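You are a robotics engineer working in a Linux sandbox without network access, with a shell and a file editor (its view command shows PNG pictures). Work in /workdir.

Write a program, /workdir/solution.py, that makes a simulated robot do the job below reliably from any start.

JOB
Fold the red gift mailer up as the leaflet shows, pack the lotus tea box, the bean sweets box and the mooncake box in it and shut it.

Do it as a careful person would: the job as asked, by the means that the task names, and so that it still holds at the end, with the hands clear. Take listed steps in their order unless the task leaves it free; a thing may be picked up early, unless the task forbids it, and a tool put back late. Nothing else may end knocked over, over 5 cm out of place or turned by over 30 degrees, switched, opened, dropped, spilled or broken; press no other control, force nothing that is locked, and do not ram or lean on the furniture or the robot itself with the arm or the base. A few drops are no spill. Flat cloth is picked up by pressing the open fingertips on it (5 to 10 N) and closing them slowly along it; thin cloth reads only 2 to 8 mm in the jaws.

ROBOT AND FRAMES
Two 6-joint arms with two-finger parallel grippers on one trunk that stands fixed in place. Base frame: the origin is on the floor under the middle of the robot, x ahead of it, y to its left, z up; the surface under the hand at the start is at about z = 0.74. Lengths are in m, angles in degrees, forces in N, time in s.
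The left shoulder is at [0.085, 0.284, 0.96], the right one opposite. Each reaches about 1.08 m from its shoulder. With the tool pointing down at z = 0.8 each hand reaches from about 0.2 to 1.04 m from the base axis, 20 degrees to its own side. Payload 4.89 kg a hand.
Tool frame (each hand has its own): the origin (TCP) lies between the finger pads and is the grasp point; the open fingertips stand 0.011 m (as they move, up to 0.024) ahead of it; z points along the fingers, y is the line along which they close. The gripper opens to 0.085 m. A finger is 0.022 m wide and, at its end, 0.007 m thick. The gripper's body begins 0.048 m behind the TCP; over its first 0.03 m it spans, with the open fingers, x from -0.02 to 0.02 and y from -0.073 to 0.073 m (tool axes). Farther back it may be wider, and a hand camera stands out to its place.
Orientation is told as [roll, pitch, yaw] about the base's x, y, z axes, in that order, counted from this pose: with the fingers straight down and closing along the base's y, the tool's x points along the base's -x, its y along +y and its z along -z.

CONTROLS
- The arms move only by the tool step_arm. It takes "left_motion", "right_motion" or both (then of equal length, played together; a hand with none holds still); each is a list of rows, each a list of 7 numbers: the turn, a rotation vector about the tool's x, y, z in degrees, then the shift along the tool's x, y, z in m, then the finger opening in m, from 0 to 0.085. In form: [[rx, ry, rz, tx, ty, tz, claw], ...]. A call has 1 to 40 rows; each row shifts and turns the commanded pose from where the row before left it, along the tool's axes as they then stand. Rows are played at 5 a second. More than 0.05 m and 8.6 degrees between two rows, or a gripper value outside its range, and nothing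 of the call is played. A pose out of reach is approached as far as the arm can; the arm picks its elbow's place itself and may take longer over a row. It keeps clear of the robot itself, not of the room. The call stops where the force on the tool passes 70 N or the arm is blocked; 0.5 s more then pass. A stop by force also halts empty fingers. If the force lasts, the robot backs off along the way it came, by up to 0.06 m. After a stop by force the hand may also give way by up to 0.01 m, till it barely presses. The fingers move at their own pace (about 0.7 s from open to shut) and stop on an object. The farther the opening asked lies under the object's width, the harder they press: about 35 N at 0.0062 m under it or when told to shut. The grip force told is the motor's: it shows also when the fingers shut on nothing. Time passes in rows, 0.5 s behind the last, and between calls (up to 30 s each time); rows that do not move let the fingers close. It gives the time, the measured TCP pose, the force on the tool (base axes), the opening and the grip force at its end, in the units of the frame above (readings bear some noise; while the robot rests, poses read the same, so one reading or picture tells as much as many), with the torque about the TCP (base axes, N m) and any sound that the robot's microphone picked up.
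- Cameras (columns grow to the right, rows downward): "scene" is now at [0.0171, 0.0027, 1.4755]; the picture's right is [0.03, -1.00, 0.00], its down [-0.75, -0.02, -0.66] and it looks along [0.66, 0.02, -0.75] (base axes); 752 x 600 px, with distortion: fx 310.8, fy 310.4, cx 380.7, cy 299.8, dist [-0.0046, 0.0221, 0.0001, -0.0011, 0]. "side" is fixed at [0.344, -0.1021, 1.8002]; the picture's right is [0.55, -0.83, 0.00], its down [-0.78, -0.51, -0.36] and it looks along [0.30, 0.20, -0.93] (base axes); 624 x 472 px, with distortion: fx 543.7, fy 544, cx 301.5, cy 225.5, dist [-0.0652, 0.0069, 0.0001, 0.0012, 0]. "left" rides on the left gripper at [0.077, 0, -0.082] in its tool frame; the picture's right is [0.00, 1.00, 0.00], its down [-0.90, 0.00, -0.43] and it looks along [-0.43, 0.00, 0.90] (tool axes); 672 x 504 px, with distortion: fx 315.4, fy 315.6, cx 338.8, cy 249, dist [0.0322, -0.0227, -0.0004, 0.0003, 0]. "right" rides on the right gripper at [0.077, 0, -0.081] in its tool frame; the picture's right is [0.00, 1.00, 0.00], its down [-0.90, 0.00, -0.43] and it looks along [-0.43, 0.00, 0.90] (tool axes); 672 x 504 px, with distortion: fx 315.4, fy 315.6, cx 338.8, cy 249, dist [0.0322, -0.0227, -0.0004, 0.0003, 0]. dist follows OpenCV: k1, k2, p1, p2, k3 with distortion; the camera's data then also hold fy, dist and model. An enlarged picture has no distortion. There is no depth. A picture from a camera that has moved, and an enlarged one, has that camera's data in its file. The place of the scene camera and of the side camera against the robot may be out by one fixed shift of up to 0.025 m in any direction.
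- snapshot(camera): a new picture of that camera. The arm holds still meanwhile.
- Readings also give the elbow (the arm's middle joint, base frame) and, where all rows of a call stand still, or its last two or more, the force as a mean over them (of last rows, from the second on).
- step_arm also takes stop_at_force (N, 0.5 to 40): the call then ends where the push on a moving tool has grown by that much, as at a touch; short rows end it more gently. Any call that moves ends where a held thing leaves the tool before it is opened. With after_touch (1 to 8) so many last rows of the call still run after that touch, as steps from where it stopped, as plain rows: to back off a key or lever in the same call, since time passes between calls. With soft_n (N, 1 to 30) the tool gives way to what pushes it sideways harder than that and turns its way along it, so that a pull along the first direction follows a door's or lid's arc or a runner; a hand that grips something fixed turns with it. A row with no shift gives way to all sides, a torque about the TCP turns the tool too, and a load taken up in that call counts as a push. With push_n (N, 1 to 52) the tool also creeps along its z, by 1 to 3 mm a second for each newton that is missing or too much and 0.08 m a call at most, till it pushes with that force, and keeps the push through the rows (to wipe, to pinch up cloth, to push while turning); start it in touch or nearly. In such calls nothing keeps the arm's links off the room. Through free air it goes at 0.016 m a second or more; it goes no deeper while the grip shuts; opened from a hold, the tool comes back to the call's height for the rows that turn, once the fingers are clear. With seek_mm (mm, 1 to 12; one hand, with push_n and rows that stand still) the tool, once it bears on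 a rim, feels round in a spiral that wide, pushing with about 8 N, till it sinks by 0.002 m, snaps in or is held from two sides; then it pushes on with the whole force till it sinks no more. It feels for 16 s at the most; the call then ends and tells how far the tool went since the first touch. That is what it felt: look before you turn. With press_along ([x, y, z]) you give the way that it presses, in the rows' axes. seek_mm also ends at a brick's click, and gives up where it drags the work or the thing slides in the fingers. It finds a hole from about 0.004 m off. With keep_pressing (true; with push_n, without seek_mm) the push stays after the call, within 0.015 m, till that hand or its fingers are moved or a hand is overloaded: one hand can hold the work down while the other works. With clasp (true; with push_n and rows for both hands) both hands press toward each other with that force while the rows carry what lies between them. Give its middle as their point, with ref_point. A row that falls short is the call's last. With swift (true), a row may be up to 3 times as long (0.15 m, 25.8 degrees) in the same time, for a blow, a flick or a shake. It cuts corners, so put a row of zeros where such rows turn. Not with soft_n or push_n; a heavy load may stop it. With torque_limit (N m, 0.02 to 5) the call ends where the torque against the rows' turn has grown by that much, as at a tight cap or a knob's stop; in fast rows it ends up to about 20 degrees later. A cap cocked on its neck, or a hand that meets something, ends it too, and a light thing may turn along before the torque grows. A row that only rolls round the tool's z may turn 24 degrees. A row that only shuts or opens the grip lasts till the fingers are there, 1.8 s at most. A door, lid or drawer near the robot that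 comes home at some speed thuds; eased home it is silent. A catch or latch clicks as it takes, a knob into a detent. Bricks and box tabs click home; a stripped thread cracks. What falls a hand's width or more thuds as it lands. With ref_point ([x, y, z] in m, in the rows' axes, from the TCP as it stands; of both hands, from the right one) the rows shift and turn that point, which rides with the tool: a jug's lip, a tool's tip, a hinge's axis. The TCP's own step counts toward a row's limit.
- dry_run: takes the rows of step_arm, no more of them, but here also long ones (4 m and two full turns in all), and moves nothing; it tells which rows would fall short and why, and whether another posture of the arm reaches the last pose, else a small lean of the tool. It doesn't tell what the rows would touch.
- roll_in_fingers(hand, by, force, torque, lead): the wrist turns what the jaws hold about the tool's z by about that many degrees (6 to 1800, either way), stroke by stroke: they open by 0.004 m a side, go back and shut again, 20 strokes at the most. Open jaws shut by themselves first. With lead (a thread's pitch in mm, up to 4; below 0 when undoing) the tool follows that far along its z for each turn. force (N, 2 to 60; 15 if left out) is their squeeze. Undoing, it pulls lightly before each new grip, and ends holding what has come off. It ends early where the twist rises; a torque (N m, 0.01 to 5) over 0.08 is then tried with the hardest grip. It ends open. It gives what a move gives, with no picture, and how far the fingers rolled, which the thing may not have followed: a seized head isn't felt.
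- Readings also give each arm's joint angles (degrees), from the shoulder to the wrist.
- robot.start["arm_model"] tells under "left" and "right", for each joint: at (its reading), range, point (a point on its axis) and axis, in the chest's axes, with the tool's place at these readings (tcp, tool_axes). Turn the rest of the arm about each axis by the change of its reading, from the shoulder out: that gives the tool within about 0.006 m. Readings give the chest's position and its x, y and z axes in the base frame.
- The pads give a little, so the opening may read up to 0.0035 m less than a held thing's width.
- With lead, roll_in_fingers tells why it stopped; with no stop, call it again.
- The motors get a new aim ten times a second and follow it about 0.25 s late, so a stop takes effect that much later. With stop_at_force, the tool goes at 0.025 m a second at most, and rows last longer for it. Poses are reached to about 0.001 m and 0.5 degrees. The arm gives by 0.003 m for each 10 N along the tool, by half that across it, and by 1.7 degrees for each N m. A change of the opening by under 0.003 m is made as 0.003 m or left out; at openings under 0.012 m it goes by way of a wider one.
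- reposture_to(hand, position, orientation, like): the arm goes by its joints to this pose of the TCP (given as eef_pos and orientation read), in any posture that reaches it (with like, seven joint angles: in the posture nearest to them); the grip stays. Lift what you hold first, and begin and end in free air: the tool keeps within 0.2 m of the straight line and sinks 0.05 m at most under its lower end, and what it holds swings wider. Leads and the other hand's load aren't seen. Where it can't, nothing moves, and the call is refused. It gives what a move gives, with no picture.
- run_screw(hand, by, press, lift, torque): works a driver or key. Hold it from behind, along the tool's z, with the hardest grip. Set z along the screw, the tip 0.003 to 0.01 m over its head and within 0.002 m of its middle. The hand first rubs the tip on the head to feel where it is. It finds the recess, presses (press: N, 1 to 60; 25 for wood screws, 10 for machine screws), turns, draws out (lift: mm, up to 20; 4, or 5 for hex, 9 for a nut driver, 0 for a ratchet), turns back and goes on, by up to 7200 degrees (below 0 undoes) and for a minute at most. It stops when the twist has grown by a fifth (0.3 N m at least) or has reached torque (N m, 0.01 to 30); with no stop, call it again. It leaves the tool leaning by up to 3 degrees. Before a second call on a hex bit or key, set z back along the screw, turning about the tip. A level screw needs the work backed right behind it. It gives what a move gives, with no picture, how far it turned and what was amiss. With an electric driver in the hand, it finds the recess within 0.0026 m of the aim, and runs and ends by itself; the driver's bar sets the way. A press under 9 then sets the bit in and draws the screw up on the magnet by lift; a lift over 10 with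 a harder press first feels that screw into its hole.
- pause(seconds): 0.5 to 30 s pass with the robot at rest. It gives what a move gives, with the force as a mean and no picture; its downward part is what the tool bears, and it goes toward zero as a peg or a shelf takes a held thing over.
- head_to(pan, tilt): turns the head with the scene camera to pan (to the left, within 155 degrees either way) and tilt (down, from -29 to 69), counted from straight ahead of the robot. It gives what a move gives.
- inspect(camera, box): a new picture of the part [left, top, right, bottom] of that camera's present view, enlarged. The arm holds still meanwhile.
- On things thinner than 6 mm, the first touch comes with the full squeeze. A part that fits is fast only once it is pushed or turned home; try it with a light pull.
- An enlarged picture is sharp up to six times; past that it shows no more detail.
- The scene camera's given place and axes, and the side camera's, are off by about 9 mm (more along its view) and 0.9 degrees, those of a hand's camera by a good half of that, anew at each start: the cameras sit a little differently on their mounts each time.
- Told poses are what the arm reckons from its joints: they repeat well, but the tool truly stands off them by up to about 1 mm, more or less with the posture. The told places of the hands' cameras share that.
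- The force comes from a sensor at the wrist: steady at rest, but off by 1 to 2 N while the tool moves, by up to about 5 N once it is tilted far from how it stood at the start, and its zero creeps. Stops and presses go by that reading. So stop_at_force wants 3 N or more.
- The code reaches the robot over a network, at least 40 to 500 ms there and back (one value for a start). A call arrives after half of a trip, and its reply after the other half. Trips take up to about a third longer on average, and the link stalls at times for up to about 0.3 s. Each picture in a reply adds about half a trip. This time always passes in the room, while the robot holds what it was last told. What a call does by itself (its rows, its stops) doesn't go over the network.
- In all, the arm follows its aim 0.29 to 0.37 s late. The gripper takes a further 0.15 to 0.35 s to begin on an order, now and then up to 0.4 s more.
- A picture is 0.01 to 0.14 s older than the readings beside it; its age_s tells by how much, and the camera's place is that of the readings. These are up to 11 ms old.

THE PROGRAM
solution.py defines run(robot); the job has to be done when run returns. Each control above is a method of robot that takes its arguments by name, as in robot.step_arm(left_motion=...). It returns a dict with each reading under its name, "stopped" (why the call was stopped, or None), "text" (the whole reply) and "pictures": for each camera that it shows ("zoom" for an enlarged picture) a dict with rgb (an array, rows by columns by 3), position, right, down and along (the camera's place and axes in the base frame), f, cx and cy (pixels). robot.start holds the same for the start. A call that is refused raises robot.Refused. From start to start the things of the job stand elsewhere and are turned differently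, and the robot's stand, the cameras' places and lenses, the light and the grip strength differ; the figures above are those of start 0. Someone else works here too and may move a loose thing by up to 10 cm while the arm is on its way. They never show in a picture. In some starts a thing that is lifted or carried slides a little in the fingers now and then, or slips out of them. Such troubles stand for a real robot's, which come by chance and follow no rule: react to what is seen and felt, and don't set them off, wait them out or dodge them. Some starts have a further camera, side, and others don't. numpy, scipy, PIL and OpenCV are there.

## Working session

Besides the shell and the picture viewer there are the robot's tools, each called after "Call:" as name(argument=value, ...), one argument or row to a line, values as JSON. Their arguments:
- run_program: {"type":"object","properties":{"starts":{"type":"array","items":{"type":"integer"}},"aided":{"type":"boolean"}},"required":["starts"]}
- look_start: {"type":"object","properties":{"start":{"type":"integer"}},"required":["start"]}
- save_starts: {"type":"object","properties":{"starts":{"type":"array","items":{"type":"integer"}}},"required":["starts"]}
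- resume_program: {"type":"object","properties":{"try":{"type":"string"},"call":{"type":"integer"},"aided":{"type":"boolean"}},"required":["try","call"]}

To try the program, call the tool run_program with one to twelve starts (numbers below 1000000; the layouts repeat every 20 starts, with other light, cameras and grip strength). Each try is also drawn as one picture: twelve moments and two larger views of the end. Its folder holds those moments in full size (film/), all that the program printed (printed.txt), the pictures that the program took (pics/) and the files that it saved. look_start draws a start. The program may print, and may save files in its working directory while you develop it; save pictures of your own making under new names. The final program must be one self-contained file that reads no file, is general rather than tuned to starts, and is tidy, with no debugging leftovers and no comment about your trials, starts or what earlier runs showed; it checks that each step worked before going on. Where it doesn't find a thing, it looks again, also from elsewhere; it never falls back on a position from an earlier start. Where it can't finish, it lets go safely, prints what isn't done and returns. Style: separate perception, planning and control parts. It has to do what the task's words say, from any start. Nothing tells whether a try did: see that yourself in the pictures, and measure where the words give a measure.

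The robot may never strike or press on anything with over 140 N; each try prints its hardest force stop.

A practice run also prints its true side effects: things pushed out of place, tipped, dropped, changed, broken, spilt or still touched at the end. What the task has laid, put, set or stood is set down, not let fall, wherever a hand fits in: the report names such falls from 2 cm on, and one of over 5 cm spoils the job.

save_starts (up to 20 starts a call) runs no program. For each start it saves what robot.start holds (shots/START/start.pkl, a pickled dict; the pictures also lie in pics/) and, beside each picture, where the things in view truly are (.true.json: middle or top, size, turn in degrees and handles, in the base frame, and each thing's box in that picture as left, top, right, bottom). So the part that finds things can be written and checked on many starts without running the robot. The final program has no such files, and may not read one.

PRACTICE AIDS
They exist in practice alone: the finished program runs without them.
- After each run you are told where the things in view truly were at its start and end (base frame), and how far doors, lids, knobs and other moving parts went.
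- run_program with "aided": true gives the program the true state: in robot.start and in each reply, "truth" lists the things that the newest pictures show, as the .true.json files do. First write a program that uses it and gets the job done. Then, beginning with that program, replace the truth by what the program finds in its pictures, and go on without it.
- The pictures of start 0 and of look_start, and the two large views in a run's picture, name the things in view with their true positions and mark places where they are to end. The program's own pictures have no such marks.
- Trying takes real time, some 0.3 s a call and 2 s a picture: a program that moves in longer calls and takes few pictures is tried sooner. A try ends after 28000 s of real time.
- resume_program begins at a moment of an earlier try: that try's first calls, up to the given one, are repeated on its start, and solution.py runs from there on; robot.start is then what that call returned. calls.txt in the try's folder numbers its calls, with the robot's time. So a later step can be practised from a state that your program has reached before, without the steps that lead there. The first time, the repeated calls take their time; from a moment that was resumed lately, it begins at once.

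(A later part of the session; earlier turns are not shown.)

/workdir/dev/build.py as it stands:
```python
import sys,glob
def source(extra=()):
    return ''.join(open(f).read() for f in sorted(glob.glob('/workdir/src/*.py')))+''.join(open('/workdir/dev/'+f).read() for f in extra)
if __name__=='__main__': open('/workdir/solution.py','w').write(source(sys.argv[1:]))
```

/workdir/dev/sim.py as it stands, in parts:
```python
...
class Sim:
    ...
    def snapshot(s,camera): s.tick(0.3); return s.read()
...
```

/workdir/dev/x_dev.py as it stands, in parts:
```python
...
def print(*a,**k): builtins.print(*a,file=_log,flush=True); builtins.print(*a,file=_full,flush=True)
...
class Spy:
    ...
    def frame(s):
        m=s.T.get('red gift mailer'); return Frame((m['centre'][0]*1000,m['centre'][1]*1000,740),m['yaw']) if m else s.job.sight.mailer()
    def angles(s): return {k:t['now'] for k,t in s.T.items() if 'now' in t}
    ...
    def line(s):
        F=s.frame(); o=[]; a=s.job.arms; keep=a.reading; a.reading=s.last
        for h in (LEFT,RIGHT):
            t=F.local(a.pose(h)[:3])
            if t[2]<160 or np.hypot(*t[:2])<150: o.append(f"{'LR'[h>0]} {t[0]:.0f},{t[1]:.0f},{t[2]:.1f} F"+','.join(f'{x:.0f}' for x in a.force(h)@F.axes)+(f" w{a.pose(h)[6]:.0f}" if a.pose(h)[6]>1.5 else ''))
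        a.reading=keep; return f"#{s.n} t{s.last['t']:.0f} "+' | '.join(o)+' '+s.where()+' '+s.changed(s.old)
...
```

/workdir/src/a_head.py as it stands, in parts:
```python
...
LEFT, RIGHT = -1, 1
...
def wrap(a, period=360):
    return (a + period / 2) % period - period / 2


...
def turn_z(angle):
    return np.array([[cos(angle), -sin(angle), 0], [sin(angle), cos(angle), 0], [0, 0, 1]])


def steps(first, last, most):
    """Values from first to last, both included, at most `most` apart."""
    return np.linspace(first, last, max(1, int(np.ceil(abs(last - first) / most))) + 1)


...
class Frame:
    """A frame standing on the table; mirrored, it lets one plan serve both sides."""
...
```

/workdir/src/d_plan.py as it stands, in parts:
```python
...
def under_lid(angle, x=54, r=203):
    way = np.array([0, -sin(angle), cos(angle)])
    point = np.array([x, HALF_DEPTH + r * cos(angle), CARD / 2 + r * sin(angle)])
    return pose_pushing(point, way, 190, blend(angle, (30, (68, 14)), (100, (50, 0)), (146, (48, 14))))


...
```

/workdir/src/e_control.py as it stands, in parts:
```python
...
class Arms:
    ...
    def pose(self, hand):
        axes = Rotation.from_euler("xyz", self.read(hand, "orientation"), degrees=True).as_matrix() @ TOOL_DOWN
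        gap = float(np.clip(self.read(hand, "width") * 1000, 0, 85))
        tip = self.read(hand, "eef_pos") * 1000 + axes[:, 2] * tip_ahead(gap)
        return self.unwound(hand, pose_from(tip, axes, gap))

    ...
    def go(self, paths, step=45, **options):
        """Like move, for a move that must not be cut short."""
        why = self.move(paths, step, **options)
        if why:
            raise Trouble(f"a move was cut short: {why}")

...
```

```bash
cd /workdir; cat src/a_head.py src/d_plan.py src/e_control.py
```

```text
"""Fold the red gift mailer, pack three boxes in it and shut it.

Lengths are in mm and angles in degrees.  The mailer's own frame has its origin
on the table under the middle of its floor, y toward the lid and z up.
"""
from functools import cached_property, partial

import cv2
import numpy as np
from scipy.spatial.transform import Rotation

LEFT, RIGHT = -1, 1
HAND_NAME = {LEFT: "left", RIGHT: "right"}


class Trouble(Exception):
    """A step did not work out."""


def sin(a):
    return np.sin(np.radians(a))


def cos(a):
    return np.cos(np.radians(a))


def wrap(a, period=360):
    return (a + period / 2) % period - period / 2


def turn(axis, angle):
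    return cv2.Rodrigues(np.radians(np.multiply(axis, float(angle))))[0]


def turn_z(angle):
    return np.array([[cos(angle), -sin(angle), 0], [sin(angle), cos(angle), 0], [0, 0, 1]])


def steps(first, last, most):
    """Values from first to last, both included, at most `most` apart."""
    return np.linspace(first, last, max(1, int(np.ceil(abs(last - first) / most))) + 1)


def blend(x, *knots):
    """The piecewise linear function through the knots (x, value), at x."""
    xs = [k[0] for k in knots]
    values = np.array([k[1] for k in knots], float)
    if values.ndim == 1:
        return np.interp(x, xs, values)
    return np.array([np.interp(x, xs, column) for column in values.T])


# ---------------------------------------------------------------- hand poses
#
# A pose is [x, y, z, camera, lean x, lean y, gap]: the point midway between the
# fingertips, the azimuth of the hand's camera side, the angles by which the hand's
# body leans toward x and toward y, and the opening.

TOOL_DOWN = np.diag([-1.0, 1.0, -1.0])
FINGER_HALF_WIDTH, FINGER_THICKNESS = 11.0, 7.0


def tool_axes(pose):
    return turn((-pose[5], pose[4], 0), 1) @ turn_z(pose[3] + 180) @ TOOL_DOWN


def tip_ahead(gap):
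    """How far the fingertips stand ahead of the TCP."""
    return np.sqrt(57.5 ** 2 - (gap / 2 - 5.7) ** 2) - 33


def tcp_of(pose):
    return pose[:3] - tool_axes(pose)[:, 2] * tip_ahead(pose[6])


def pose_at(point, camera, lean=(0, 0), gap=0):
    return np.array([*point, camera, *lean, gap], float)


def pose_pushing(point, way, camera, lean=(0, 0), gap=0):
    """The pose whose fingertips, pushing along `way`, just touch a plane through `point`."""
    pose = pose_at(point, camera, lean, gap)
    x, y, _ = np.abs(np.dot(way, tool_axes(pose)))
    pose[:3] -= np.multiply(way, FINGER_HALF_WIDTH * x + (gap / 2 + FINGER_THICKNESS) * y)
    return pose


def pose_with_finger(point, which, camera, lean=(0, 0), gap=0, outer=False):
    """The pose that puts the pad's end (or the back) of the finger on the side `which` at `point`."""
    pose = pose_at(point, camera, lean, gap)
    across = tool_axes(pose)[:, 1]
    pose[:3] -= across * np.sign(across @ which) * (gap / 2 + outer * FINGER_THICKNESS)
    return pose


def pose_touching(point, way, which, camera, lean=(0, 0), gap=0):
    """Like pose_pushing, for the one finger on the side `which`."""
    pose = pose_at(point, camera, lean, gap)
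    axes = tool_axes(pose)
    x, y, _ = np.abs(np.dot(way, axes))
    pose[:3] -= np.multiply(way, FINGER_HALF_WIDTH * x + FINGER_THICKNESS / 2 * y)
    pose[:3] -= axes[:, 1] * np.sign(axes[:, 1] @ which) * (gap + FINGER_THICKNESS) / 2
    return pose


def shifted(pose, x=0, y=0, z=0):
    return pose + [x, y, z, 0, 0, 0, 0]


def swung(pose, pivot, axis, angle):
    """The pose, turned as a whole about the level axis through `pivot`."""
    swing = turn(axis, angle)
    return pose_from(pivot + swing @ (pose[:3] - pivot), swing @ tool_axes(pose), pose[6])


def pose_from(point, axes, gap):
    body = -axes[:, 2]
    lean = body[:2] / max(np.hypot(*body[:2]), 1e-9) * np.degrees(np.arccos(min(body[2], 1)))
    camera = turn((-lean[1], lean[0], 0), -1) @ axes[:, 0]
    return pose_at(point, np.degrees(np.arctan2(camera[1], camera[0])), lean, gap)


def with_gap(pose, gap):
    return np.array([*pose[:6], gap])


def opened(pose, gap):
    """The pose after the fingers alone have moved, whose tips draw back as they open."""
    return with_gap(shifted(pose, *tool_axes(pose)[:, 2] * (tip_ahead(gap) - tip_ahead(pose[6]))), gap)


class Frame:
    """A frame standing on the table; mirrored, it lets one plan serve both sides."""

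    def __init__(self, origin, yaw, side=RIGHT):
        self.origin, self.yaw, self.side = np.array(origin, float), yaw, side
        self.axes = turn_z(yaw) * [side, 1, 1]

    def seen_from(self, side):
        return Frame(self.origin, self.yaw, side)

    def point(self, local):
        return self.origin + np.asarray(local) @ self.axes.T

    def local(self, point):
        return (np.asarray(point) - self.origin) @ self.axes

    def __call__(self, pose):
        """A pose, or a list of them, in the base frame."""
        if isinstance(pose, list):
            return [self(p) for p in pose]
        camera = self.yaw + (pose[3] if self.side == RIGHT else 180 - pose[3])
        return pose_at(self.point(pose[:3]), camera, self.axes[:2, :2] @ pose[4:6], pose[6])


# ------------------------------------------------------------------ planning
#
# Poses at the mailer are planned in its own frame and for its right side.  Card springs
# back by about a third, so each crease is folded well past the angle that it is to keep.

DOWN = np.array([0.0, 0.0, -1.0])
STAND_BY = pose_at((170, -60, 170), -90, (25, 0), 85)
OVER_FLOOR = pose_at((0, -10, 100), -90, gap=85)
DRAG_PIVOT = (0, 10, 0)
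OVERHANG = 42                # of the front wall over the table's edge, where a finger gets under it
OUTER_FACE = 72              # of the packed boxes, which leaves the lid's wings room beside them
FIST = 12                    # half the thickness of the shut fingers, at a box's height
NEARLY_UPRIGHT = (7.6, 3.6)  # leans of the front and the back wall for which the fingers on their ears aim
EAR_STROKE = 6.6             # how much lower these fingers are sent, as the arm and the card give
WING_PEAKS = (156, 164)      # to which a wing is folded at first, and again if it springs back too far
REACH_CENTRE = {LEFT: np.array([85, 420]), RIGHT: np.array([85, -420])}


def pressing(x, y, camera, lean, gap=0):
    return pose_pushing((x, y, CARD), DOWN, camera, lean, gap)


def edge_place(table):
    """Where the mailer's front wall stands out over the table's edge."""
    return Frame(table.point((0, HALF_DEPTH + HEIGHT - OVERHANG, 0)), table.yaw)


def work_place(table):
    """Where both hands get at the mailer from all sides."""
    return Frame(table.point((0, max(80, 578 - table.origin[0]), 0)), table.yaw)


def next_place(mailer, table, goal):
    """The goal or, while the blank has far to turn, a place on the way that keeps it near the edge."""
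    def far_end(yaw):
        return max((panel.outline @ turn_z(yaw - table.yaw)[1]).max() for panel in PANELS.values())

    error = wrap(goal.yaw - mailer.yaw)
    if abs(error) < 40:
        return goal
    yaw = mailer.yaw + np.clip(error, -55, 55)
    x, y, _ = table.local(mailer.origin)
    depth = 430 - max(far_end(yaw), far_end(mailer.yaw))
    return Frame(table.point((0, depth, 0)), mailer.yaw if y > depth + 70 or abs(x) > 60 else yaw)


def drag_stroke(mailer, table, goal):
    """The paths of the two fingertips that drag the card to the goal, allowing for their slip."""
    first = table.yaw + np.clip(wrap(mailer.yaw - table.yaw), -35, 35)
    error = wrap(goal.yaw - mailer.yaw)
    if abs(wrap(mailer.yaw - table.yaw)) > 35:
        first = table.yaw - 0.6 * error
    start, end = mailer.point(DRAG_PIVOT), goal.point(DRAG_PIVOT)
    frames = [Frame(start + 1.12 * (end - start) * u, first + 1.2 * error * u) for u in steps(0, 1, 0.125)]
    return {hand: [f.seen_from(hand)(pressing(110, 0, -90, (15, 0))) for f in frames] for hand in HAND_NAME}


def in_the_way(points, state, table, margin=0):
    """Which boxes standing at the points the blank or the folding hands would run into."""
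    middle = table.point((0, 200, 0))
    way = table.point((0, 150, 0))[:2] - (state["x"], state["y"])
    swept = [covers({**state, "x": state["x"] + u * way[0], "y": state["y"] + u * way[1]}, points, 50 + margin)
             for u in steps(0, 1, 0.2)]
    return np.any(swept, 0) | (np.linalg.norm((points - middle)[..., :2], axis=-1) < 360 + margin)


def parking_spots(box, others, state, table):
    """Places out of the way on the box's side of the table, the nearest first."""
    side = np.sign(table.local(box.origin)[0])
    spots = table.point([(side * x, y, 0) for x in steps(380, 580, 20) for y in steps(100, 400, 20)])
    free = ~in_the_way(spots, state, table, 30) & (spots[:, 0] < 820)
    for other in others:
        free &= np.linalg.norm(spots - other.origin, axis=1) > 125
    return sorted(spots[free], key=lambda spot: np.linalg.norm(spot - box.origin))


def reaching(hand, point, camera, gap):
    """A pose from above, leaning about the fingers' closing line as far as the arm's reach asks."""
    out = point[:2] - REACH_CENTRE[hand]
    side = np.array([cos(camera), sin(camera)])
    share = side @ out / np.linalg.norm(out)
    lean = np.clip((np.linalg.norm(out) + 0.2 * (point[2] - 740) - 855) / 4.3 / max(abs(share), 0.5), 0, 25)
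    return pose_at(point, camera, -np.sign(share) * lean * side, gap)


def grasp(hand, box, height):
    """The pose that holds a box by its long sides, with the fingertips `height` above its underside."""
    camera = box.yaw + 90 + box.symmetry * round((90 + 15 * hand - box.yaw) / box.symmetry)
    return reaching(hand, box.point((0, 0, height)), camera, box.size[0] - 3.3)


def on_box(box, mailer):
    """The shut fingertips on a box's top, with the hand leaning away from the mailer."""
    x, y, z = mailer.local(box.point((0, 0, box.size[2])))
    return pose_pushing((max(x - 7, HALF_WIDTH + 14), y, z), DOWN, 0, (35, 0))


def way_from_mailer(box, mailer):
    x = mailer.local(box.origin)[0]
    return mailer.axes[:, 0] * (np.copysign(HAND_ROOM + 45, x) - x)


def way_from_others(box, others):
    way = min((box.origin - other.origin for other in others), key=np.linalg.norm)
    return way * 60 / max(np.linalg.norm(way), 1)


def regrasped(pose, spot, camera):
    """The pose that stands the box held in `pose` on another spot, with the camera turned to `camera`."""
    return pose_at(spot, camera, turn_z(camera - pose[3])[:2, :2] @ pose[4:6], pose[6])


def way_over_wall(side, x, height):
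    """Where the fingertips go that bring a box, held `height` above its underside, low over a side wall to x."""
    over = HEIGHT + 14 + height
    return [(side * 240, -20, over), (side * 42, 0, over), (x, 2, max(30 + height, 38))]


def has_room(box, mailer):
    """Whether the hand fits round a long box that lies in the mailer."""
    return (box.lies_flat() and box.symmetry == 180 and abs(mailer.local(box.origin)[0]) < 26
            and abs(wrap(box.yaw - mailer.yaw, 180)) < 15)


def levering(z):
    """On the overhanging front wall: pressed down, it lifts the lid's end off the table."""
    return pose_pushing((-30, -106, z), DOWN, 180, (-15, 0))


def under_lid(angle, x=54, r=203):
    way = np.array([0, -sin(angle), cos(angle)])
    point = np.array([x, HALF_DEPTH + r * cos(angle), CARD / 2 + r * sin(angle)])
    return pose_pushing(point, way, 190, blend(angle, (30, (68, 14)), (100, (50, 0)), (146, (48, 14))))


def under_front_wall(angle, r=50):
    way = np.array([0, sin(angle), cos(angle)])
    point = np.array([-24, -HALF_DEPTH - r * cos(angle), CARD / 2 + r * sin(angle)]) - way * CARD / 2
    lean = blend(angle, (20, (-12, -35)), (90, (-25, -12)))
    return pose_with_finger(point, (0, -1, 0), 180, lean, blend(angle, (20, 60), (70, 34)))


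def behind_ear(end, wall, angle, r=38):
    """`end` is -1 for the front ear and 1 for the back one, and `wall` the angle of its wall."""
    way = np.array([-sin(angle), -end * cos(angle), 0])
    crease = np.array([90, end * (HALF_DEPTH + 22 * cos(wall)), 16])
    point = crease + [r * cos(angle), -end * r * sin(angle), 0] - way * CARD / 2
    return pose_pushing(point, way, -90, blend(angle, (-5, (48, 0)), (45, (40, -22 * (end > 0)))))


def on_ears(share):
    """A fingertip low on each ear's sloping edge, as the front and the back wall are righted by a share of 0 to 1.

    Leaning in, these walls would bar a side wall's way; leaning out, they would lift it with their ears.
    """
    along, up = 44, 49.9
    leans = blend(share, (0, (14.7, 17.0)), (1, NEARLY_UPRIGHT))
    y = HALF_DEPTH + up * sin(leans) - along * cos(leans)
    z = CARD / 2 + up * cos(leans) + along * sin(leans)
    return pose_at((94, (y[1] - y[0]) / 2, z.mean()), 0, (0, 0), y.sum() - 2 * FINGER_THICKNESS)


def pinching_far_side(tilt=0):
    """Holding the other side's ears or wall, with the mailer tilted up about that side's foot."""
    return swung(pose_at((-90, 7, 16), -90, (0, -22)), np.array([-HALF_WIDTH, 0, 0]), (0, -1, 0), tilt)


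def under_side(angle):
    r = blend(angle, (0, 119), (20, 112), (90, 106))
    way = np.array([-sin(angle), 0, cos(angle)])
    point = np.array([HALF_WIDTH + r * cos(angle), 0, CARD / 2 + r * sin(angle)]) - way * CARD / 2
    return pose_pushing(point, way, -90, (blend(angle, (20, 56), (90, 35)), 0), blend(angle, (40, 0), (90, 60)))


def over_side(angle, r=41):
    """The inner finger rolls the inner wall over the ears, while the outer one comes down outside."""
    way = np.array([-sin(angle), 0, cos(angle)])
    point = np.array([HALF_WIDTH - 5 + r * cos(angle), 0, HEIGHT + 3 + r * sin(angle)]) - way * CARD / 2
    pose = pose_with_finger(point, (-1, 0, 0), -90, (blend(angle, (90, 35), (180, 8), (215, 0)), 0), 60)
    across = tool_axes(pose)[:, 1]
    return shifted(pose, *across * np.sign(across[0]) * blend(angle, (150, 7), (190, 0)))


def outside_wall(angle, lean, gap, r=52):
    """The outer fingertip on a side wall that has sprung back half rolled."""
    point = (HALF_WIDTH + r * cos(angle) + CARD / 2, 0, CARD / 2 + r * sin(angle))
    return pose_with_finger(point, (1, 0, 0), -90, (lean, 0), gap)


def astride_side(lean, gap, depth=32):
    """The outer pad on the side wall's top, `depth` above its tip, with the hand leaning in.

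    As the jaws close and the hand rights itself, the inner finger rises.  It thereby
    lifts the inner wall, whose tabs would otherwise wedge on the floor.
    """
    top = np.array([HALF_WIDTH + CARD / 2, 0, HEIGHT + CARD])
    return swung(pose_at(top - (max(gap, 9.5) / 2, 0, depth), -90, gap=gap), top, (0, -1, 0), lean)


ON_SIDE = pose_at((HALF_WIDTH - 3.5, 0, HEIGHT + CARD), -90)
ROUND_SIDE = pose_at((HALF_WIDTH, 0, 30), -90, gap=64)


def behind_wing(angle, r=31):
    """One fingertip sweeps the wing round, while the other goes behind the lid to back it."""
    crease = np.array([82, HALF_DEPTH + 3, 102])
    way = np.array([-sin(angle), -cos(angle), 0])
    give = blend(angle, (-10, 0), (20, 16), (55, 16), (95, 6), (125, 0))     # of the lid, pulled forward
    point = crease + [r * cos(angle), -r * sin(angle) - give, 0] - way * CARD / 2
    front = pose_touching(point, way, (0, -1, 0), 0, (55, 0))[1]
    gap = blend(angle, (30, 0), (70, 1)) * (crease[1] + CARD / 2 + blend(angle, (110, 8), (140, 0)) - front)
    return pose_touching(point, way, (0, -1, 0), 0, (55, 0), max(gap, 0))


def holding_tuck(angle, gap=0, back=0):
    crease = np.array([0, HALF_DEPTH + 4, CARD / 2 + 172.8])
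    pose = pose_at(crease + (22 + back * sin(25), 0, 30 + back * cos(25)), 0, (25, 0), gap)
    return swung(pose, crease, (1, 0, 0), angle)


LID_HINGE = np.array([0, HALF_DEPTH, CARD / 2 + 63.1])
BACKSTOP = pose_pushing((0, HALF_DEPTH - 1.5, 45), (0, -1, 0), 135, (-40, 28))


def on_tuck(lid, tuck, r=30):
    """The front fingertip on the tuck flap, which it keeps bent in while it brings the lid down."""
    way = -turn((1, 0, 0), lid + tuck)[:, 1]
    point = LID_HINGE + turn((1, 0, 0), lid) @ (0, 0, 109.7) + turn((1, 0, 0), lid + tuck) @ (0, CARD / 2, r)
    give = blend(tuck, (60, 0), (100, 3.5))                                  # of the arms and the back wall
    return pose_touching(point + (0, give, 0), way, (0, -1, 0), 0, (0, -blend(lid, (15, 0), (69, 22))), 46)


def on_lid(lid, gap):
    """The rear fingertip on the lid."""
    point = LID_HINGE + turn((1, 0, 0), lid) @ (0, CARD / 2, 66)
    lean = (0, -blend(lid, (72, 18), (78, 5)))
    return pose_touching(point, -turn((1, 0, 0), lid)[:, 1], (0, 1, 0), 0, lean, gap)


# ------------------------------------------------------------------- control

CAMERA_AZIMUTH_FROM = {LEFT: -30, RIGHT: -330}   # each wrist turns through 360 degrees from here


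class Arms:
    """Plays paths of poses on the two arms and keeps their latest readings."""

    def __init__(self, robot):
        self.robot = robot
        self.reading = robot.start
        self.clicks = 0          # heard during the step in hand
        self.aim = {hand: self.pose(hand) for hand in HAND_NAME}

    def read(self, hand, what):
        return np.array(self.reading[f"{HAND_NAME[hand]}_{what}"], float)

    def force(self, hand):
        return self.read(hand, "wrist_force")

    def pose(self, hand):
        axes = Rotation.from_euler("xyz", self.read(hand, "orientation"), degrees=True).as_matrix() @ TOOL_DOWN
        gap = float(np.clip(self.read(hand, "width") * 1000, 0, 85))
        tip = self.read(hand, "eef_pos") * 1000 + axes[:, 2] * tip_ahead(gap)
        return self.unwound(hand, pose_from(tip, axes, gap))

    @staticmethod
    def unwound(hand, pose):
        pose = np.array(pose, float)
        pose[3] = (pose[3] - CAMERA_AZIMUTH_FROM[hand]) % 360 + CAMERA_AZIMUTH_FROM[hand]
        return pose

    def adopt_measured(self, hand):
        self.aim[hand] = opened(self.pose(hand), self.aim[hand][6])

    def trim(self):
        """With both hands in free air, take up the small offset between their aims and their places."""
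        for hand in HAND_NAME:
            tcp = self.read(hand, "eef_pos") * 1000
            self.aim[hand][:3] += 0.7 * (tcp - tcp_of(self.aim[hand]))
            if np.abs(self.pose(hand)[3:6] - self.aim[hand][3:6]).max() > 0.7:
                self.adopt_measured(hand)

    def press(self, contacts, force):
        """Press the fingertips, now just above the poses {hand: pose}, on what lies there."""
        free = {hand: self.force(hand)[2] for hand in contacts}
        depth = {hand: force / 2.6 for hand in contacts}
        for _ in range(3):
            self.go({hand: shifted(pose, z=-depth[hand]) for hand, pose in contacts.items()}, step=5)
            missing = {hand: force - (self.force(hand)[2] - free[hand]) for hand in contacts}
            if all(abs(value) < 0.2 * force + 0.5 for value in missing.values()):
                return
            depth = {hand: depth[hand] + np.clip(missing[hand] / 2.8, -4, 4) for hand in contacts}
        if max(missing.values()) > 0.5 * force:
            raise Trouble("a hand does not bear on the mailer")

    def grip(self, hand, gap):
        """Move the fingers alone."""
        self.go({hand: [opened(self.aim[hand], gap)] * 3})

    def holds(self, hand, width):
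        return abs(self.pose(hand)[6] - width) < 2.2 and self.read(hand, "grip_force") > 1.5

    def move(self, paths, step=45, carrying=False, **options):
        """Move the hands together along {hand: poses}, `step` mm a row at most.

        Card that leaves the fingers ends a call too, which matters only when `carrying`.
        Returns why the move was cut short, or None.
        """
        rows = self.sampled(paths, step)
        retries = 0 if carrying else 3
        while len(next(iter(rows.values()))):
            motions = {HAND_NAME[h] + "_motion": self.encoded(h, poses[:40]) for h, poses in rows.items()}
            self.reading = self.robot.step_arm(**motions, **options)
            self.clicks += self.reading["text"].count("click")
            why = self.reading["stopped"] or ("out of reach" if "out of reach" in self.reading["text"] else None)
            if why:
                for hand in rows:
                    self.adopt_measured(hand)
                if "held thing left" not in why or not retries:
                    return why
                retries -= 1
                done = max(np.linalg.norm(p[:40, :3] - self.aim[h][:3], axis=1).argmin() for h, p in rows.items())
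                rows = self.sampled({h: list(p[min(done + 1, len(p) - 1):]) for h, p in rows.items()}, step)
                continue
            for hand, poses in rows.items():
                self.aim[hand] = poses[:40][-1]
            rows = {hand: poses[40:] for hand, poses in rows.items()}
        return None

    def go(self, paths, step=45, **options):
        """Like move, for a move that must not be cut short."""
        why = self.move(paths, step, **options)
        if why:
            raise Trouble(f"a move was cut short: {why}")

    def sampled(self, paths, step):
        paths = {h: [self.unwound(h, p) for p in (path if isinstance(path, list) else [path])]
                 for h, path in paths.items()}
        count = max(map(len, paths.values()))
        paths = {h: [self.aim[h]] + path + path[-1:] * (count - len(path)) for h, path in paths.items()}
        rows = {hand: [] for hand in paths}
        for i in range(count):
            n = 1
            for path in paths.values():
                change = path[i + 1] - path[i]
                swing = np.hypot(change[3], np.hypot(*change[4:6])) + 0.3 * min(abs(change[3]), np.hypot(*change[4:6]))
                shift = max(np.linalg.norm(change[:3]), np.linalg.norm(tcp_of(path[i + 1]) - tcp_of(path[i])))
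                n = max(n, int(np.ceil(shift / step)), int(np.ceil(swing / 7.5)), int(np.ceil(abs(change[6]) / 22)))
            lagging = any(abs(path[i + 1][6] - path[i][6]) > 25 for path in paths.values())    # the fingers do
            for hand, path in paths.items():
                rows[hand] += list(np.linspace(path[i], path[i + 1], n + 1)[1:]) + [path[i + 1]] * (3 * lagging)
        return {hand: np.array(poses) for hand, poses in rows.items()}

    def encoded(self, hand, poses):
        rows, before = [], self.aim[hand]
        for pose in poses:
            axes = tool_axes(before)
            swing = Rotation.from_matrix(axes.T @ tool_axes(pose)).as_rotvec(degrees=True)
            shift = (tcp_of(pose) - tcp_of(before)) @ axes / 1000
            rows.append([float(v) for v in (*swing, *shift, np.clip(pose[6] / 1000, 0, 0.085))])
            before = pose
        return rows

    def wait(self, seconds):
        self.reading = self.robot.pause(seconds=seconds)
```

```bash
cd /workdir; cat src/b_model.py; ls runs | tail -12; ls runs/042_start127 runs/042_start127/film; sed -n 40,64p runs/042_start127/calls.txt | cut -c1-260; cat dev/x_dev.py
```

```text
# --------------------------------------------------------- the mailer's model

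CARD = 2.9
HALF_DEPTH, HALF_WIDTH, HEIGHT = 56.6, 93.3, 62.9
HAND_ROOM = 235      # how far to the side of the mailer's middle the open hand clears its walls and wings


class Panel:
    """A convex piece of the flat blank, hinged to its parent about `axis` through `pivot`."""

    def __init__(self, parent, pivot, axis, outline):
        self.parent, self.pivot, self.axis = parent, np.array([*pivot, 0.0]), np.array([*axis, 0.0])
        self.outline = np.array([(x, y, 0) for x, y in outline], float)
        runs = np.roll(self.outline, -1, 0) - self.outline
        normals = np.cross(runs, (0, 0, 1)) / np.linalg.norm(runs, axis=1)[:, None]
        self.normals = normals * np.sign(normals[0] @ (self.outline[0] - self.outline.mean(0)))
        self.reaches = (self.normals * self.outline).sum(1)
        marks = [(corner + run * u, normal) for corner, run, normal in zip(self.outline, runs, self.normals)
                 for n in [int(np.linalg.norm(run) / 4)] for u in (np.arange(n) + 1) / (n + 1)]
        marks = [(p, normal) for p, normal in marks if abs(p[0]) > 14 or p[1] > -110]    # not at the thumb notch
        self.rim, self.rim_normals = map(np.array, zip(*marks))


def blank_panels():
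    def both(half):
        return half + [(-x, y) for x, y in reversed(half)]

    panels = {
        "floor": Panel(None, (0, 0), (1, 0), both([(93.3, -56.6), (93.3, 56.6)])),
        "front wall": Panel("floor", (0, -56.6), (-1, 0), both([(91.4, -56.6), (91.4, -119.5)])),
        "back wall": Panel("floor", (0, 56.6), (1, 0), both([(91.4, 56.6), (91.4, 119.7)])),
        "lid": Panel("back wall", (0, 119.7), (1, 0), both([(83.3, 119.7), (83.3, 229.4)])),
        "tuck flap": Panel("lid", (0, 229.4), (1, 0), both(
            [(78, 229.4), (78, 264), (76.3, 272.7), (71.6, 279.9), (64.4, 284.6), (56, 286.3)])),
    }
    ear = [(90, 59.9), (139, 59.9), (143, 63), (143, 101.5), (117, 116), (90, 118)]
    wing = [(82, 123), (92, 124.5), (103, 130), (114, 139), (125, 152), (136.5, 169), (136.5, 204), (82, 223)]
    for side, name in HAND_NAME.items():
        for part, parent, outline in (
                ("front ear", "front wall", [(x, -y) for x, y in ear]),
                ("back ear", "back wall", ear),
                ("lid wing", "lid", wing),
                ("outer wall", "floor", [(93.3, -58), (156.2, -58), (156.2, 58), (93.3, 58)]),
                ("wall top", f"{name} outer wall", [(156.2, -54.3), (163.1, -54), (163.1, 54), (156.2, 54.3)]),
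                ("inner wall", f"{name} wall top", [(163.1, -54), (224.6, -51), (224.6, 51), (163.1, 54)])):
            outline = [(side * x, y) for x, y in outline]
            panels[f"{name} {part}"] = Panel(parent, outline[0], (0, -side), outline)
    return panels


PANELS = blank_panels()
SLOTS = np.array([(sx * 87.2, sy * y, 0) for sx in (-1, 1) for sy in (-1, 1) for y in steps(22, 38, 4)])


def placed_panels(state):
    """Axes and offset of each panel, which take the flat blank's points to the base frame.

    The state holds x, y, z (of the table) and yaw, and the angle of each panel's crease.
    """
    placed = {"floor": (turn_z(state["yaw"]), np.array([state["x"], state["y"], state["z"] + CARD / 2]))}
    for name, panel in PANELS.items():
        if panel.parent:
            axes, offset = placed[panel.parent]
            fold = turn(panel.axis, state[name])
            placed[name] = axes @ fold, offset + axes @ (panel.pivot - fold @ panel.pivot)
    return placed


def covers(state, points, margin):
    """Which of the points lie within about `margin` of the flat blank."""
    flat = Frame((state["x"], state["y"], 0), state["yaw"]).local(points)
    return np.any([(flat @ panel.normals.T <= panel.reaches + margin).all(-1) for panel in PANELS.values()], 0)


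LOTUS, BEAN, MOONCAKE = "lotus tea box", "bean sweets box", "mooncake box"
BOX_SIZE = {LOTUS: (45, 80, 20), BEAN: (40, 75, 18), MOONCAKE: (52, 52, 22)}
CUBE = np.array([(x, y, z) for x in (-0.5, 0.5) for y in (-0.5, 0.5) for z in (0, 1)])


class Box(Frame):
    """A box as it stands: its frame lies under its middle, and `size` goes along that frame's axes."""

    def __init__(self, x, y, z, yaw, size):
        super().__init__((x, y, z), yaw)
        self.size = size
        self.symmetry = 90 if size[0] == size[1] else 180

    def corners(self):
        return self.point(CUBE * self.size)

    def lies_flat(self):
        return self.size[2] == min(self.size)

    def agrees_with(self, other):
        return (other is not None and self.size == other.size and np.linalg.norm(self.origin - other.origin) < 3
                and abs(wrap(self.yaw - other.yaw, self.symmetry)) < 5)
038_start123
039_start120
040_start120
041_start120
042_start124
042_start125
042_start126
042_start127
042_start128
042_start129
042_start130
042_start131
runs/042_start127:
calls.txt
film
film.png
pics
printed.txt
solution.py

runs/042_start127/film:
00_0s.png
01_6s.png
02_15s.png
03_27s.png
04_42s.png
05_48s.png
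06_61s.png
07_70s.png
08_80s.png
09_93s.png
10_102s.png
11_114s.png
40 57.3 s step_arm
41 58.3 s step_arm
42 60.6 s step_arm
43 62.0 s step_arm
44 64.2 s step_arm
45 64.2 s snapshot
46 64.4 s snapshot
47 69.6 s step_arm
48 71.0 s step_arm
49 72.3 s step_arm
50 74.7 s step_arm
51 75.8 s step_arm
52 76.8 s step_arm
53 80.3 s step_arm
54 82.7 s step_arm
55 83.9 s step_arm
56 86.3 s step_arm
57 88.7 s step_arm
58 93.3 s pause
59 96.7 s step_arm
60 97.8 s step_arm
61 101.8 s step_arm
62 101.9 s snapshot
63 102.0 s snapshot
64 105.2 s step_arm


# ---- development only
import os, builtins, time, pickle
try: SID=int(os.getcwd().split('start')[-1].split('_')[0])
except Exception: SID=0
_log=open('log.txt','w'); _full=open('full.txt','w')
def print(*a,**k): builtins.print(*a,file=_log,flush=True); builtins.print(*a,file=_full,flush=True)
ab=lambda k:''.join(w[0] for w in k.split()) if ' ' in k else k
class Spy:
    def __init__(s,robot):
        s.r=robot; s.sim=type(robot).__name__ in('Sim','Kin'); s.old={}; s.old2={}; s.start=robot.start; s.Refused=robot.Refused; s.T={}; s.n=0; s.notes=[]; s.all=[]; s.last=robot.start; s.note(robot.start); s.job=None; s.pics=[]; s.fmax=0
    def note(s,r):
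        for t in r.get('truth') or []: s.T[t['name'].replace('red gift mailer ','')]=t
        s.seen=[t['name'].replace('red gift mailer ','') for t in r.get('truth') or []]
        if 'left_eef_pos' in r:
            s.last=r
            if s.n:
                s.notes=[l[:200] for l in r['text'].split('\n') if not l.startswith(('t:','left_','right_','chest','head pan')) and 'joints allow' not in l and 'picture' not in l]; s.all+=s.notes
                s.fmax=max(s.fmax,*[np.linalg.norm(r[h+'_wrist_force']) for h in('left','right')])
        return r
    def __getattr__(s,k):
        f=getattr(s.r,k)
        def g(**a):
            s.n+=1; r=s.note(f(**a))
            if k=='snapshot': s.pics=(s.pics+[(a['camera'],r['pictures'].get(a['camera']))])[-2:]
            if k in('step_arm','pause') and s.job: builtins.print(s.line(),*s.notes,file=_full,flush=True)
            return r
        return g
    def frame(s):
        m=s.T.get('red gift mailer'); return Frame((m['centre'][0]*1000,m['centre'][1]*1000,740),m['yaw']) if m else s.job.sight.mailer()
    def angles(s): return {k:t['now'] for k,t in s.T.items() if 'now' in t}
    def changed(s,old):
        ch={k:round(v) for k,v in s.angles().items() if abs(v-old.get(k,0))>1.5}; old.update(ch); return ' '.join(f'{ab(k)}{v}' for k,v in ch.items())
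    def where(s):
        F=s.frame(); m=s.T.get('red gift mailer',{}); return f"@{F.origin[0]:.0f},{F.origin[1]:.0f},{F.yaw:.0f}"+(f" tilt{m['tilt']:.0f}" if m.get('tilt') else '')
    def line(s):
        F=s.frame(); o=[]; a=s.job.arms; keep=a.reading; a.reading=s.last
        for h in (LEFT,RIGHT):
            t=F.local(a.pose(h)[:3])
            if t[2]<160 or np.hypot(*t[:2])<150: o.append(f"{'LR'[h>0]} {t[0]:.0f},{t[1]:.0f},{t[2]:.1f} F"+','.join(f'{x:.0f}' for x in a.force(h)@F.axes)+(f" w{a.pose(h)[6]:.0f}" if a.pose(h)[6]>1.5 else ''))
        a.reading=keep; return f"#{s.n} t{s.last['t']:.0f} "+' | '.join(o)+' '+s.where()+' '+s.changed(s.old)
    def box(s,name):
        t=s.T[name]; return Box(t['centre'][0]*1000,t['centre'][1]*1000,740,t['yaw'],BOX_SIZE[name])
    def boxes(s):
        F=s.frame(); return ' '.join(f"{n[0]}:{F.local(s.box(n).origin)[0]:.0f},{F.local(s.box(n).origin)[1]:.0f},{s.T[n]['centre'][2]*1000-740:.0f},{wrap(s.box(n).yaw-F.yaw,90):.0f}" for n in BOX_SIZE if n in s.T)
class TruthSight(Sight):
    def sync(s):
        F=s.robot.frame(); s.state.update(s.robot.angles(),x=F.origin[0],y=F.origin[1],yaw=F.yaw); s.table=Frame((s.robot.r.edge*1000,0,740),-90); return True
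    def picture(s,camera): s.robot.snapshot(camera=camera)
    def glance(s): return s.sync()
    def calibrate(s,p): return s.sync()
    def look(s,e): s.robot.snapshot(camera='left'); return s.sync()
    def find_box(s,name,p):
        b=s.boxes[name]=s.robot.box(name); b.origin[2]+=CARD*s.inside(b); return b
    def packed_box(s,name,p):
        b=s.find_box(name,p); b=s.boxes[name]=b if s.inside(b) else None; return b
SUP=[0]; _fm=fit_mailer
def fit_mailer(*a):
    SUP[0]=_fm(*a); return SUP[0]
def devjob(robot):
    global bare
    s=Spy(robot); J=s.job=Job(s); V=J.sight
    if s.sim: V=J.sight=TruthSight(s); bare=lambda *a:True
    else:
        look,fb,cal=V.look,V.find_box,V.calibrate
        def dump(tag,**k): pickle.dump(dict(pics=dict(s.pics),truth=dict(s.T),seen=s.seen,mounts=V.mounts,**k),open(f'{tag}_{s.n:03d}.pkl','wb'))
        def lk(e):
            st=dict(V.state); fx=set(V.fixed); r=look(e); dump('look',state=st,fixed=fx,expected=e); F=s.frame(); A=s.angles(); er=(V.mailer().origin-F.origin)[:2]; ey=wrap(V.state['yaw']-F.yaw)
            bad=[k for k in PANELS if k in s.seen and k not in V.fixed and abs(V.state[k]-A[k])>4]
            t=f"  look {r} {SUP[0]:.2f} {er.round(1)} {ey:.1f} "+' '.join(f"{ab(k)}{V.state[k]:.0f}"+(f"({A[k]:.0f})" if k in s.seen else '') for k in dict.fromkeys([*e,*bad]))
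            print(t) if not r or np.hypot(*er)>2.5 or abs(ey)>1.5 or bad or not s.T else builtins.print(t,file=_full); return r
        def fbx(n,p):
            b=fb(n,p); dump('box',name=n,state=dict(V.state)); er=(b.origin-s.box(n).origin)[:2] if b and n in s.T else None
            t=f'  box {n[:4]} '+(f'{b.origin.round()} {b.yaw:.0f} {b.size} err {er if er is None else er.round(1)}' if b else 'none')
            print(t) if not b or er is not None and np.hypot(*er)>4 else builtins.print(t,file=_full); return b
        pb=V.packed_box
        def pbx(n,p):
            b=pb(n,p); dump('box',name=n,state=dict(V.state)); er=(b.origin-s.box(n).origin)[:2] if b and n in s.T else None
            t=f'  packed {n[:4]} '+(f'{V.mailer().local(b.origin).round()} {b.size} err {er if er is None else er.round(1)}' if b else 'none')
            print(t) if not b or er is not None and np.hypot(*er)>4 else builtins.print(t,file=_full); return b
        V.packed_box=pbx
        def cl(p):
            r=cal(p); print('  calib',r,(V.mailer().origin-s.frame().origin).round(1),'edge',V.table.origin[0].round(1),round(V.table.yaw,1)); return r
        V.look,V.find_box,V.calibrate=lk,fbx,cl
    def logged(what,f):
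        def g():
            r='X'; builtins.print('--',what,file=_full)
            try: r=f(); return r
            finally:
                notes=dict.fromkeys(' '.join(s.all).split(' ')) if s.sim else dict.fromkeys(n[:110] for n in s.all if 'click' not in n)
                print(f"#{s.n} t{s.last['t']:.0f} {what.split(' the ')[1][:14]}: {r} F{s.fmax:.0f}",s.where(),s.changed(s.old2),s.boxes() if 'box' in what or 'shut' in what else '',*notes); s.all=[]; s.fmax=0
        return g
    J.to_do=[(w,logged(w,f)) for w,f in J.to_do]; return J
def run(robot):
    J=devjob(robot)
    try: tune(J); J.work()
    except (Trouble,robot.Refused) as e: print('STOP',e); J.let_go()
    print('left to do',len(J.to_do)); J.arms.wait(20); print('end',J.robot.angles().get('lid'),J.robot.angles().get('tuck flap'))
def tune(J): pass
```

```bash
cd /workdir; cat > dev/x12.py <<'EOF'
def tune(J):
    arms,s=J.arms,J.robot
    def rest():
        s.snapshot(camera='scene'); F=s.frame()
        R=arms.pose(RIGHT); u=under_lid(36); yaw=wrap(R[3]-u[3]); o=R[:3]-turn_z(yaw)@u[:3]; f=Frame(o,yaw)
        print('f',o.round(1),round(yaw,1),'true',F.origin.round(1),F.yaw,s.angles())
        print(s.last['text'])
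        arms.aim[LEFT][6]=34; arms.aim[RIGHT][6]=0
        print(s.line())
        for a in steps(36,146,9)[1:]:
            arms.go({RIGHT:f(under_lid(a))}); s.snapshot(camera='scene'); s.snapshot(camera='left'); print(round(a),s.line(),s.last['left_wrist_torque'],s.last['right_wrist_force'])
        return True
    J.to_do=[('fold the back',rest)]
EOF
python3 dev/build.py x_dev.py x12.py; cat runs/042_start127/printed.txt | head -30; ls runs/042_start127/pics | head -40
```

```text
Could not fold up the back wall: the mailer cannot be made out
Stopped: the mailer cannot be made out
Not done: fold up the back wall, fold up the front wall, fold in the right ears, fold in the left ears, roll the right wall over its ears, roll the left wall over its ears, pack the lotus tea box, pack the bean sweets box, pack the mooncake box, fold in the left wing, fold in the right wing, fold in the tuck flap, shut the lid
000_left.json
000_left.png
000_right.json
000_right.png
000_scene.json
000_scene.png
000_side.json
000_side.png
001_scene.json
001_scene.png
003_left.json
003_left.png
004_right.json
004_right.png
007_left.json
007_left.png
008_right.json
008_right.png
010_left.json
010_left.png
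011_right.json
011_right.png
014_right.json
014_right.png
028_right.json
028_right.png
030_left.json
030_left.png
031_right.json
031_right.png
033_left.json
033_left.png
034_right.json
034_right.png
043_left.json
043_left.png
044_right.json
044_right.png
054_left.json
054_left.png
```

Call:
resume_program(
  try="042_start127",
  call=55,
  aided=true,
)

```text
start 127: the program ran to its end; ended at 123 s after 42 calls; force stops 0; side effects: gift box lid is still touched; gift box left side is still touched; gift box left inner is still touched; picture: runs/043_start127/film.png
truly, at the start (base frame, m): red gift mailer middle [0.576, 0.024, 0.741], turned -36.0 degrees; lotus tea box middle [0.538, -0.237, 0.75], turned -128.0 degrees; red gift mailer inside top [0.578, 0.027, 0.743], turned -36.0 degrees; bean sweets box middle [0.803, 0.432, 0.749], turned 106.0 degrees; mooncake box middle [0.582, 0.359, 0.751], turned 10.0 degrees; red gift mailer right front ear middle [0.618, -0.114, 0.741], turned to -0.0 degrees (shut 90.0, open 0.0); red gift mailer front wall middle [0.524, -0.047, 0.741], turned to 0.0 degrees (shut 90.0, open 0.0); red gift mailer right outer wall middle [0.677, -0.05, 0.741], turned to -0.0 degrees (shut 90.0, open 0.0); red gift mailer right wall top middle [0.705, -0.07, 0.741], turned to 0.0 degrees (shut 90.0, open 0.0); red gift mailer left front ear middle [0.432, 0.021, 0.741], turned to -0.0 degrees (shut 90.0, open 0.0); red gift mailer right inner wall middle [0.733, -0.09, 0.741], turned to 0.0 degrees (shut 90.0, open 0.0); red gift mailer left lid wing middle [0.594, 0.227, 0.741], turned to 0.0 degrees (shut 90.0, open 0.0); red gift mailer right back ear middle [0.72, 0.026, 0.741], turned to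 0.0 degrees (shut 90.0, open 0.0); red gift mailer tuck flap middle [0.727, 0.232, 0.741], turned to -0.0 degrees (shut 90.0, open 0.0); red gift mailer left outer wall middle [0.475, 0.097, 0.741], turned to -0.0 degrees (shut 90.0, open 0.0); red gift mailer back wall middle [0.628, 0.095, 0.741], turned to -0.0 degrees (shut 90.0, open 0.0)
truly, at the end (base frame, m): red gift mailer middle [0.433, 0.003, 0.742], turned -114.0 degrees; lotus tea box middle [0.527, -0.381, 0.75], turned -90.0 degrees; red gift mailer inside top [0.437, 0.002, 0.743], turned -114.0 degrees; bean sweets box middle [0.803, 0.432, 0.749], turned 106.0 degrees; mooncake box middle [0.582, 0.359, 0.751], turned 10.0 degrees; red gift mailer left wall top middle [0.499, 0.149, 0.741], turned to 0.0 degrees (shut 90.0, open 0.0); red gift mailer right lid wing middle [0.39, -0.093, 0.845], turned to 0.0 degrees (shut 90.0, open 0.0); red gift mailer left inner wall middle [0.513, 0.18, 0.741], turned to 0.0 degrees (shut 90.0, open 0.0); red gift mailer left outer wall middle [0.485, 0.117, 0.742], turned to -0.0 degrees (shut 90.0, open 0.0); red gift mailer left back ear middle [0.52, 0.09, 0.769], turned to -0.9 degrees (shut 90.0, open 0.0); red gift mailer lid middle [0.433, 0.003, 0.845], turned to 6.6 degrees (shut 90.0, open 0.0); red gift mailer left front ear middle [0.401, 0.144, 0.743], turned to 1.3 degrees (shut 90.0, open 0.0); red gift mailer left lid wing middle [0.476, 0.099, 0.845], turned to 0.0 degrees (shut 90.0, open 0.0); red gift mailer tuck flap middle [0.393, 0.021, 0.914], turned to 1.3 degrees (shut 90.0, open 0.0); red gift mailer right back ear middle [0.426, -0.119, 0.769], turned to 0.0 degrees (shut 90.0, open 0.0); red gift mailer back wall middle [0.473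, -0.014, 0.77], turned to 115.6 degrees (shut 90.0, open 0.0)
truly, parts that move: red gift mailer right front ear turns from 90 (shut) to 0 (open) degrees: -0 at the start, -0 to -0 on the way, 0 at the end; red gift mailer front wall turns from 90 (shut) to 0 (open) degrees: 0 at the start, -3.9 to 0.8 on the way, 0.8 at the end; red gift mailer right outer wall turns from 90 (shut) to 0 (open) degrees: -0 at the start, -0 to -0 on the way, 0 at the end; red gift mailer right wall top turns from 90 (shut) to 0 (open) degrees: 0 at the start, 0 to 0.1 on the way, 0.1 at the end; red gift mailer left front ear turns from 90 (shut) to 0 (open) degrees: -0 at the start, -0 to 2.1 on the way, 1.3 at the end; red gift mailer right inner wall turns from 90 (shut) to 0 (open) degrees: 0 at the start, 0 to 0 on the way, -0 at the end; red gift mailer left lid wing turns from 90 (shut) to 0 (open) degrees: 0 at the start, 0 to 0 on the way, 0 at the end; red gift mailer right back ear turns from 90 (shut) to 0 (open) degrees: 0 at the start, 0 to 0 on the way, 0 at the end
```

```bash
cd /workdir; cat runs/043_start127/log.txt | cut -c1-220; cp /tmp/sol_038.py solution.py
```

```text
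f [5.084e+02 4.000e-01 7.398e+02] -90.5 true [506.   1. 740.] -90.0 {'left wall top': 0.1, 'left inner wall': 0.0, 'left outer wall': -0.0, 'tuck flap': 1.7, 'left front ear': 0.0, 'right lid wing': 0.0, 'left back ear':
t: 83.9
left_eef_pos: [0.4828, 0.1612, 0.7679]
left_orientation: [0.0, -28.1, -90.2]
left_wrist_force: [-2.2, 0.2, 18.9]
left_wrist_torque: [-0.07, 0.3, -0.07]
left_width: 0.0351
left_grip_force: 2.8
left_joint angles: [1.4, 25.3, 0.0, 132.9, 158.9, 61.9, -88.6]
left_elbow: [0.242, 0.4078, 1.344]
right_eef_pos: [0.7403, -0.0777, 0.8595]
right_orientation: [-2.5, 67.5, -82.2]
right_wrist_force: [3.4, 1.1, -1.2]
right_wrist_torque: [0.08, 0.13, 0.5]
right_width: 0.0
right_grip_force: 29.8
right_joint angles: [-0.9, 49.1, 0.0, 79.1, 102.7, 25.1, 63.2]
right_elbow: [0.382, -0.4181, 1.2381]
left joints allow a turn about the tool's z of: [80.0, -260.0]
chest position: [-0.0004, -0.0001, 0.96]
chest axes: [[1.0, 0.0, 0.0003], [0.0, 1.0, 0.0001], [-0.0003, -0.0001, 1.0]]
head pan, tilt: [3.1, 50.0]
#1 t84 L -149,-23,7.4 F-0,-2,19 w35 | R 57,230,110.2 F-1,3,-1 @506,1,-90 tf2 lid2
44 #5 t87 L -150,-21,7.9 F-1,1,4 w34 | R 57,213,134.3 F-1,4,-1 @505,1,-90 tilt1  [-0.11, 0.14, -0.09] [3.5, 0.9, -1.2]
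53 #8 t88 L -149,-21,7.9 F-0,-1,5 w34 | R 50,200,156.1 F-1,4,-1 @499,1,-92 tilt3  [0.01, 0.13, -0.02] [3.9, 0.9, -0.6]
61 #11 t90 L -150,-19,7.9 F0,0,5 w34 @497,0,-92 tilt4  [-0.06, 0.12, -0.08] [4.3, 1.0, -1.2]
70 #14 t91 L -149,-20,7.9 F0,0,4 w34 @493,0,-94 tilt5  [-0.09, 0.17, -0.1] [3.9, 0.6, -0.2]
78 #17 t92 L -151,-19,8.0 F-0,-1,5 w34 | R 34,141,198.1 F-2,4,0 @481,-2,-98 tilt6  [-0.21, 0.14, -0.07] [4.0, 1.0, 0.4]
87 #20 t93 L -151,-17,8.1 F2,-0,4 w34 | R 37,113,203.0 F-2,4,-0 @479,-2,-98 tilt5  [-0.07, 0.07, -0.1] [4.1, 1.0, -0.3]
95 #23 t95 L -151,-18,8.1 F2,-0,5 w34 | R 40,84,204.3 F-1,3,-0 @477,-2,-99 tilt4  [-0.14, 0.13, -0.13] [3.6, 0.9, -0.1]
104 #26 t96 L -152,-16,7.9 F1,-0,4 w34 | R 39,69,199.9 F-2,3,0 @465,-1,-103 tilt3  [-0.02, 0.02, -0.06] [3.4, 1.1, 0.0]
112 #29 t97 L -154,-16,7.9 F-0,-0,4 w34 | R 31,73,192.0 F-3,2,0 @440,2,-112 tilt1 bw83 [-0.1, 0.13, -0.1] [3.1, 1.7, 0.2]
121 #32 t98 L -155,-13,7.9 F0,-0,4 w34 | R 39,54,180.8 F-3,3,1 @435,3,-113  [-0.05, 0.07, -0.07] [3.4, 1.4, 0.6]
129 #35 t100 L -155,-15,7.9 F1,-1,4 w34 | R 48,33,165.5 F-2,3,-0 @434,3,-114  [-0.09, 0.03, -0.04] [3.3, 1.2, -0.1]
138 #38 t101 L -155,-15,7.9 F0,-1,5 w34 | R 56,12,146.5 F-2,2,0 @434,3,-114  [-0.07, 0.06, -0.06] [3.2, 1.1, 0.4]
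146 #41 t102 L -155,-15,7.9 F-0,-0,4 w34 | R 64,-6,123.3 F-2,2,1 @434,3,-114  [-0.11, 0.1, -0.04] [2.9, 0.7, 0.7]
left to do 0
end 6.6 1.3
```

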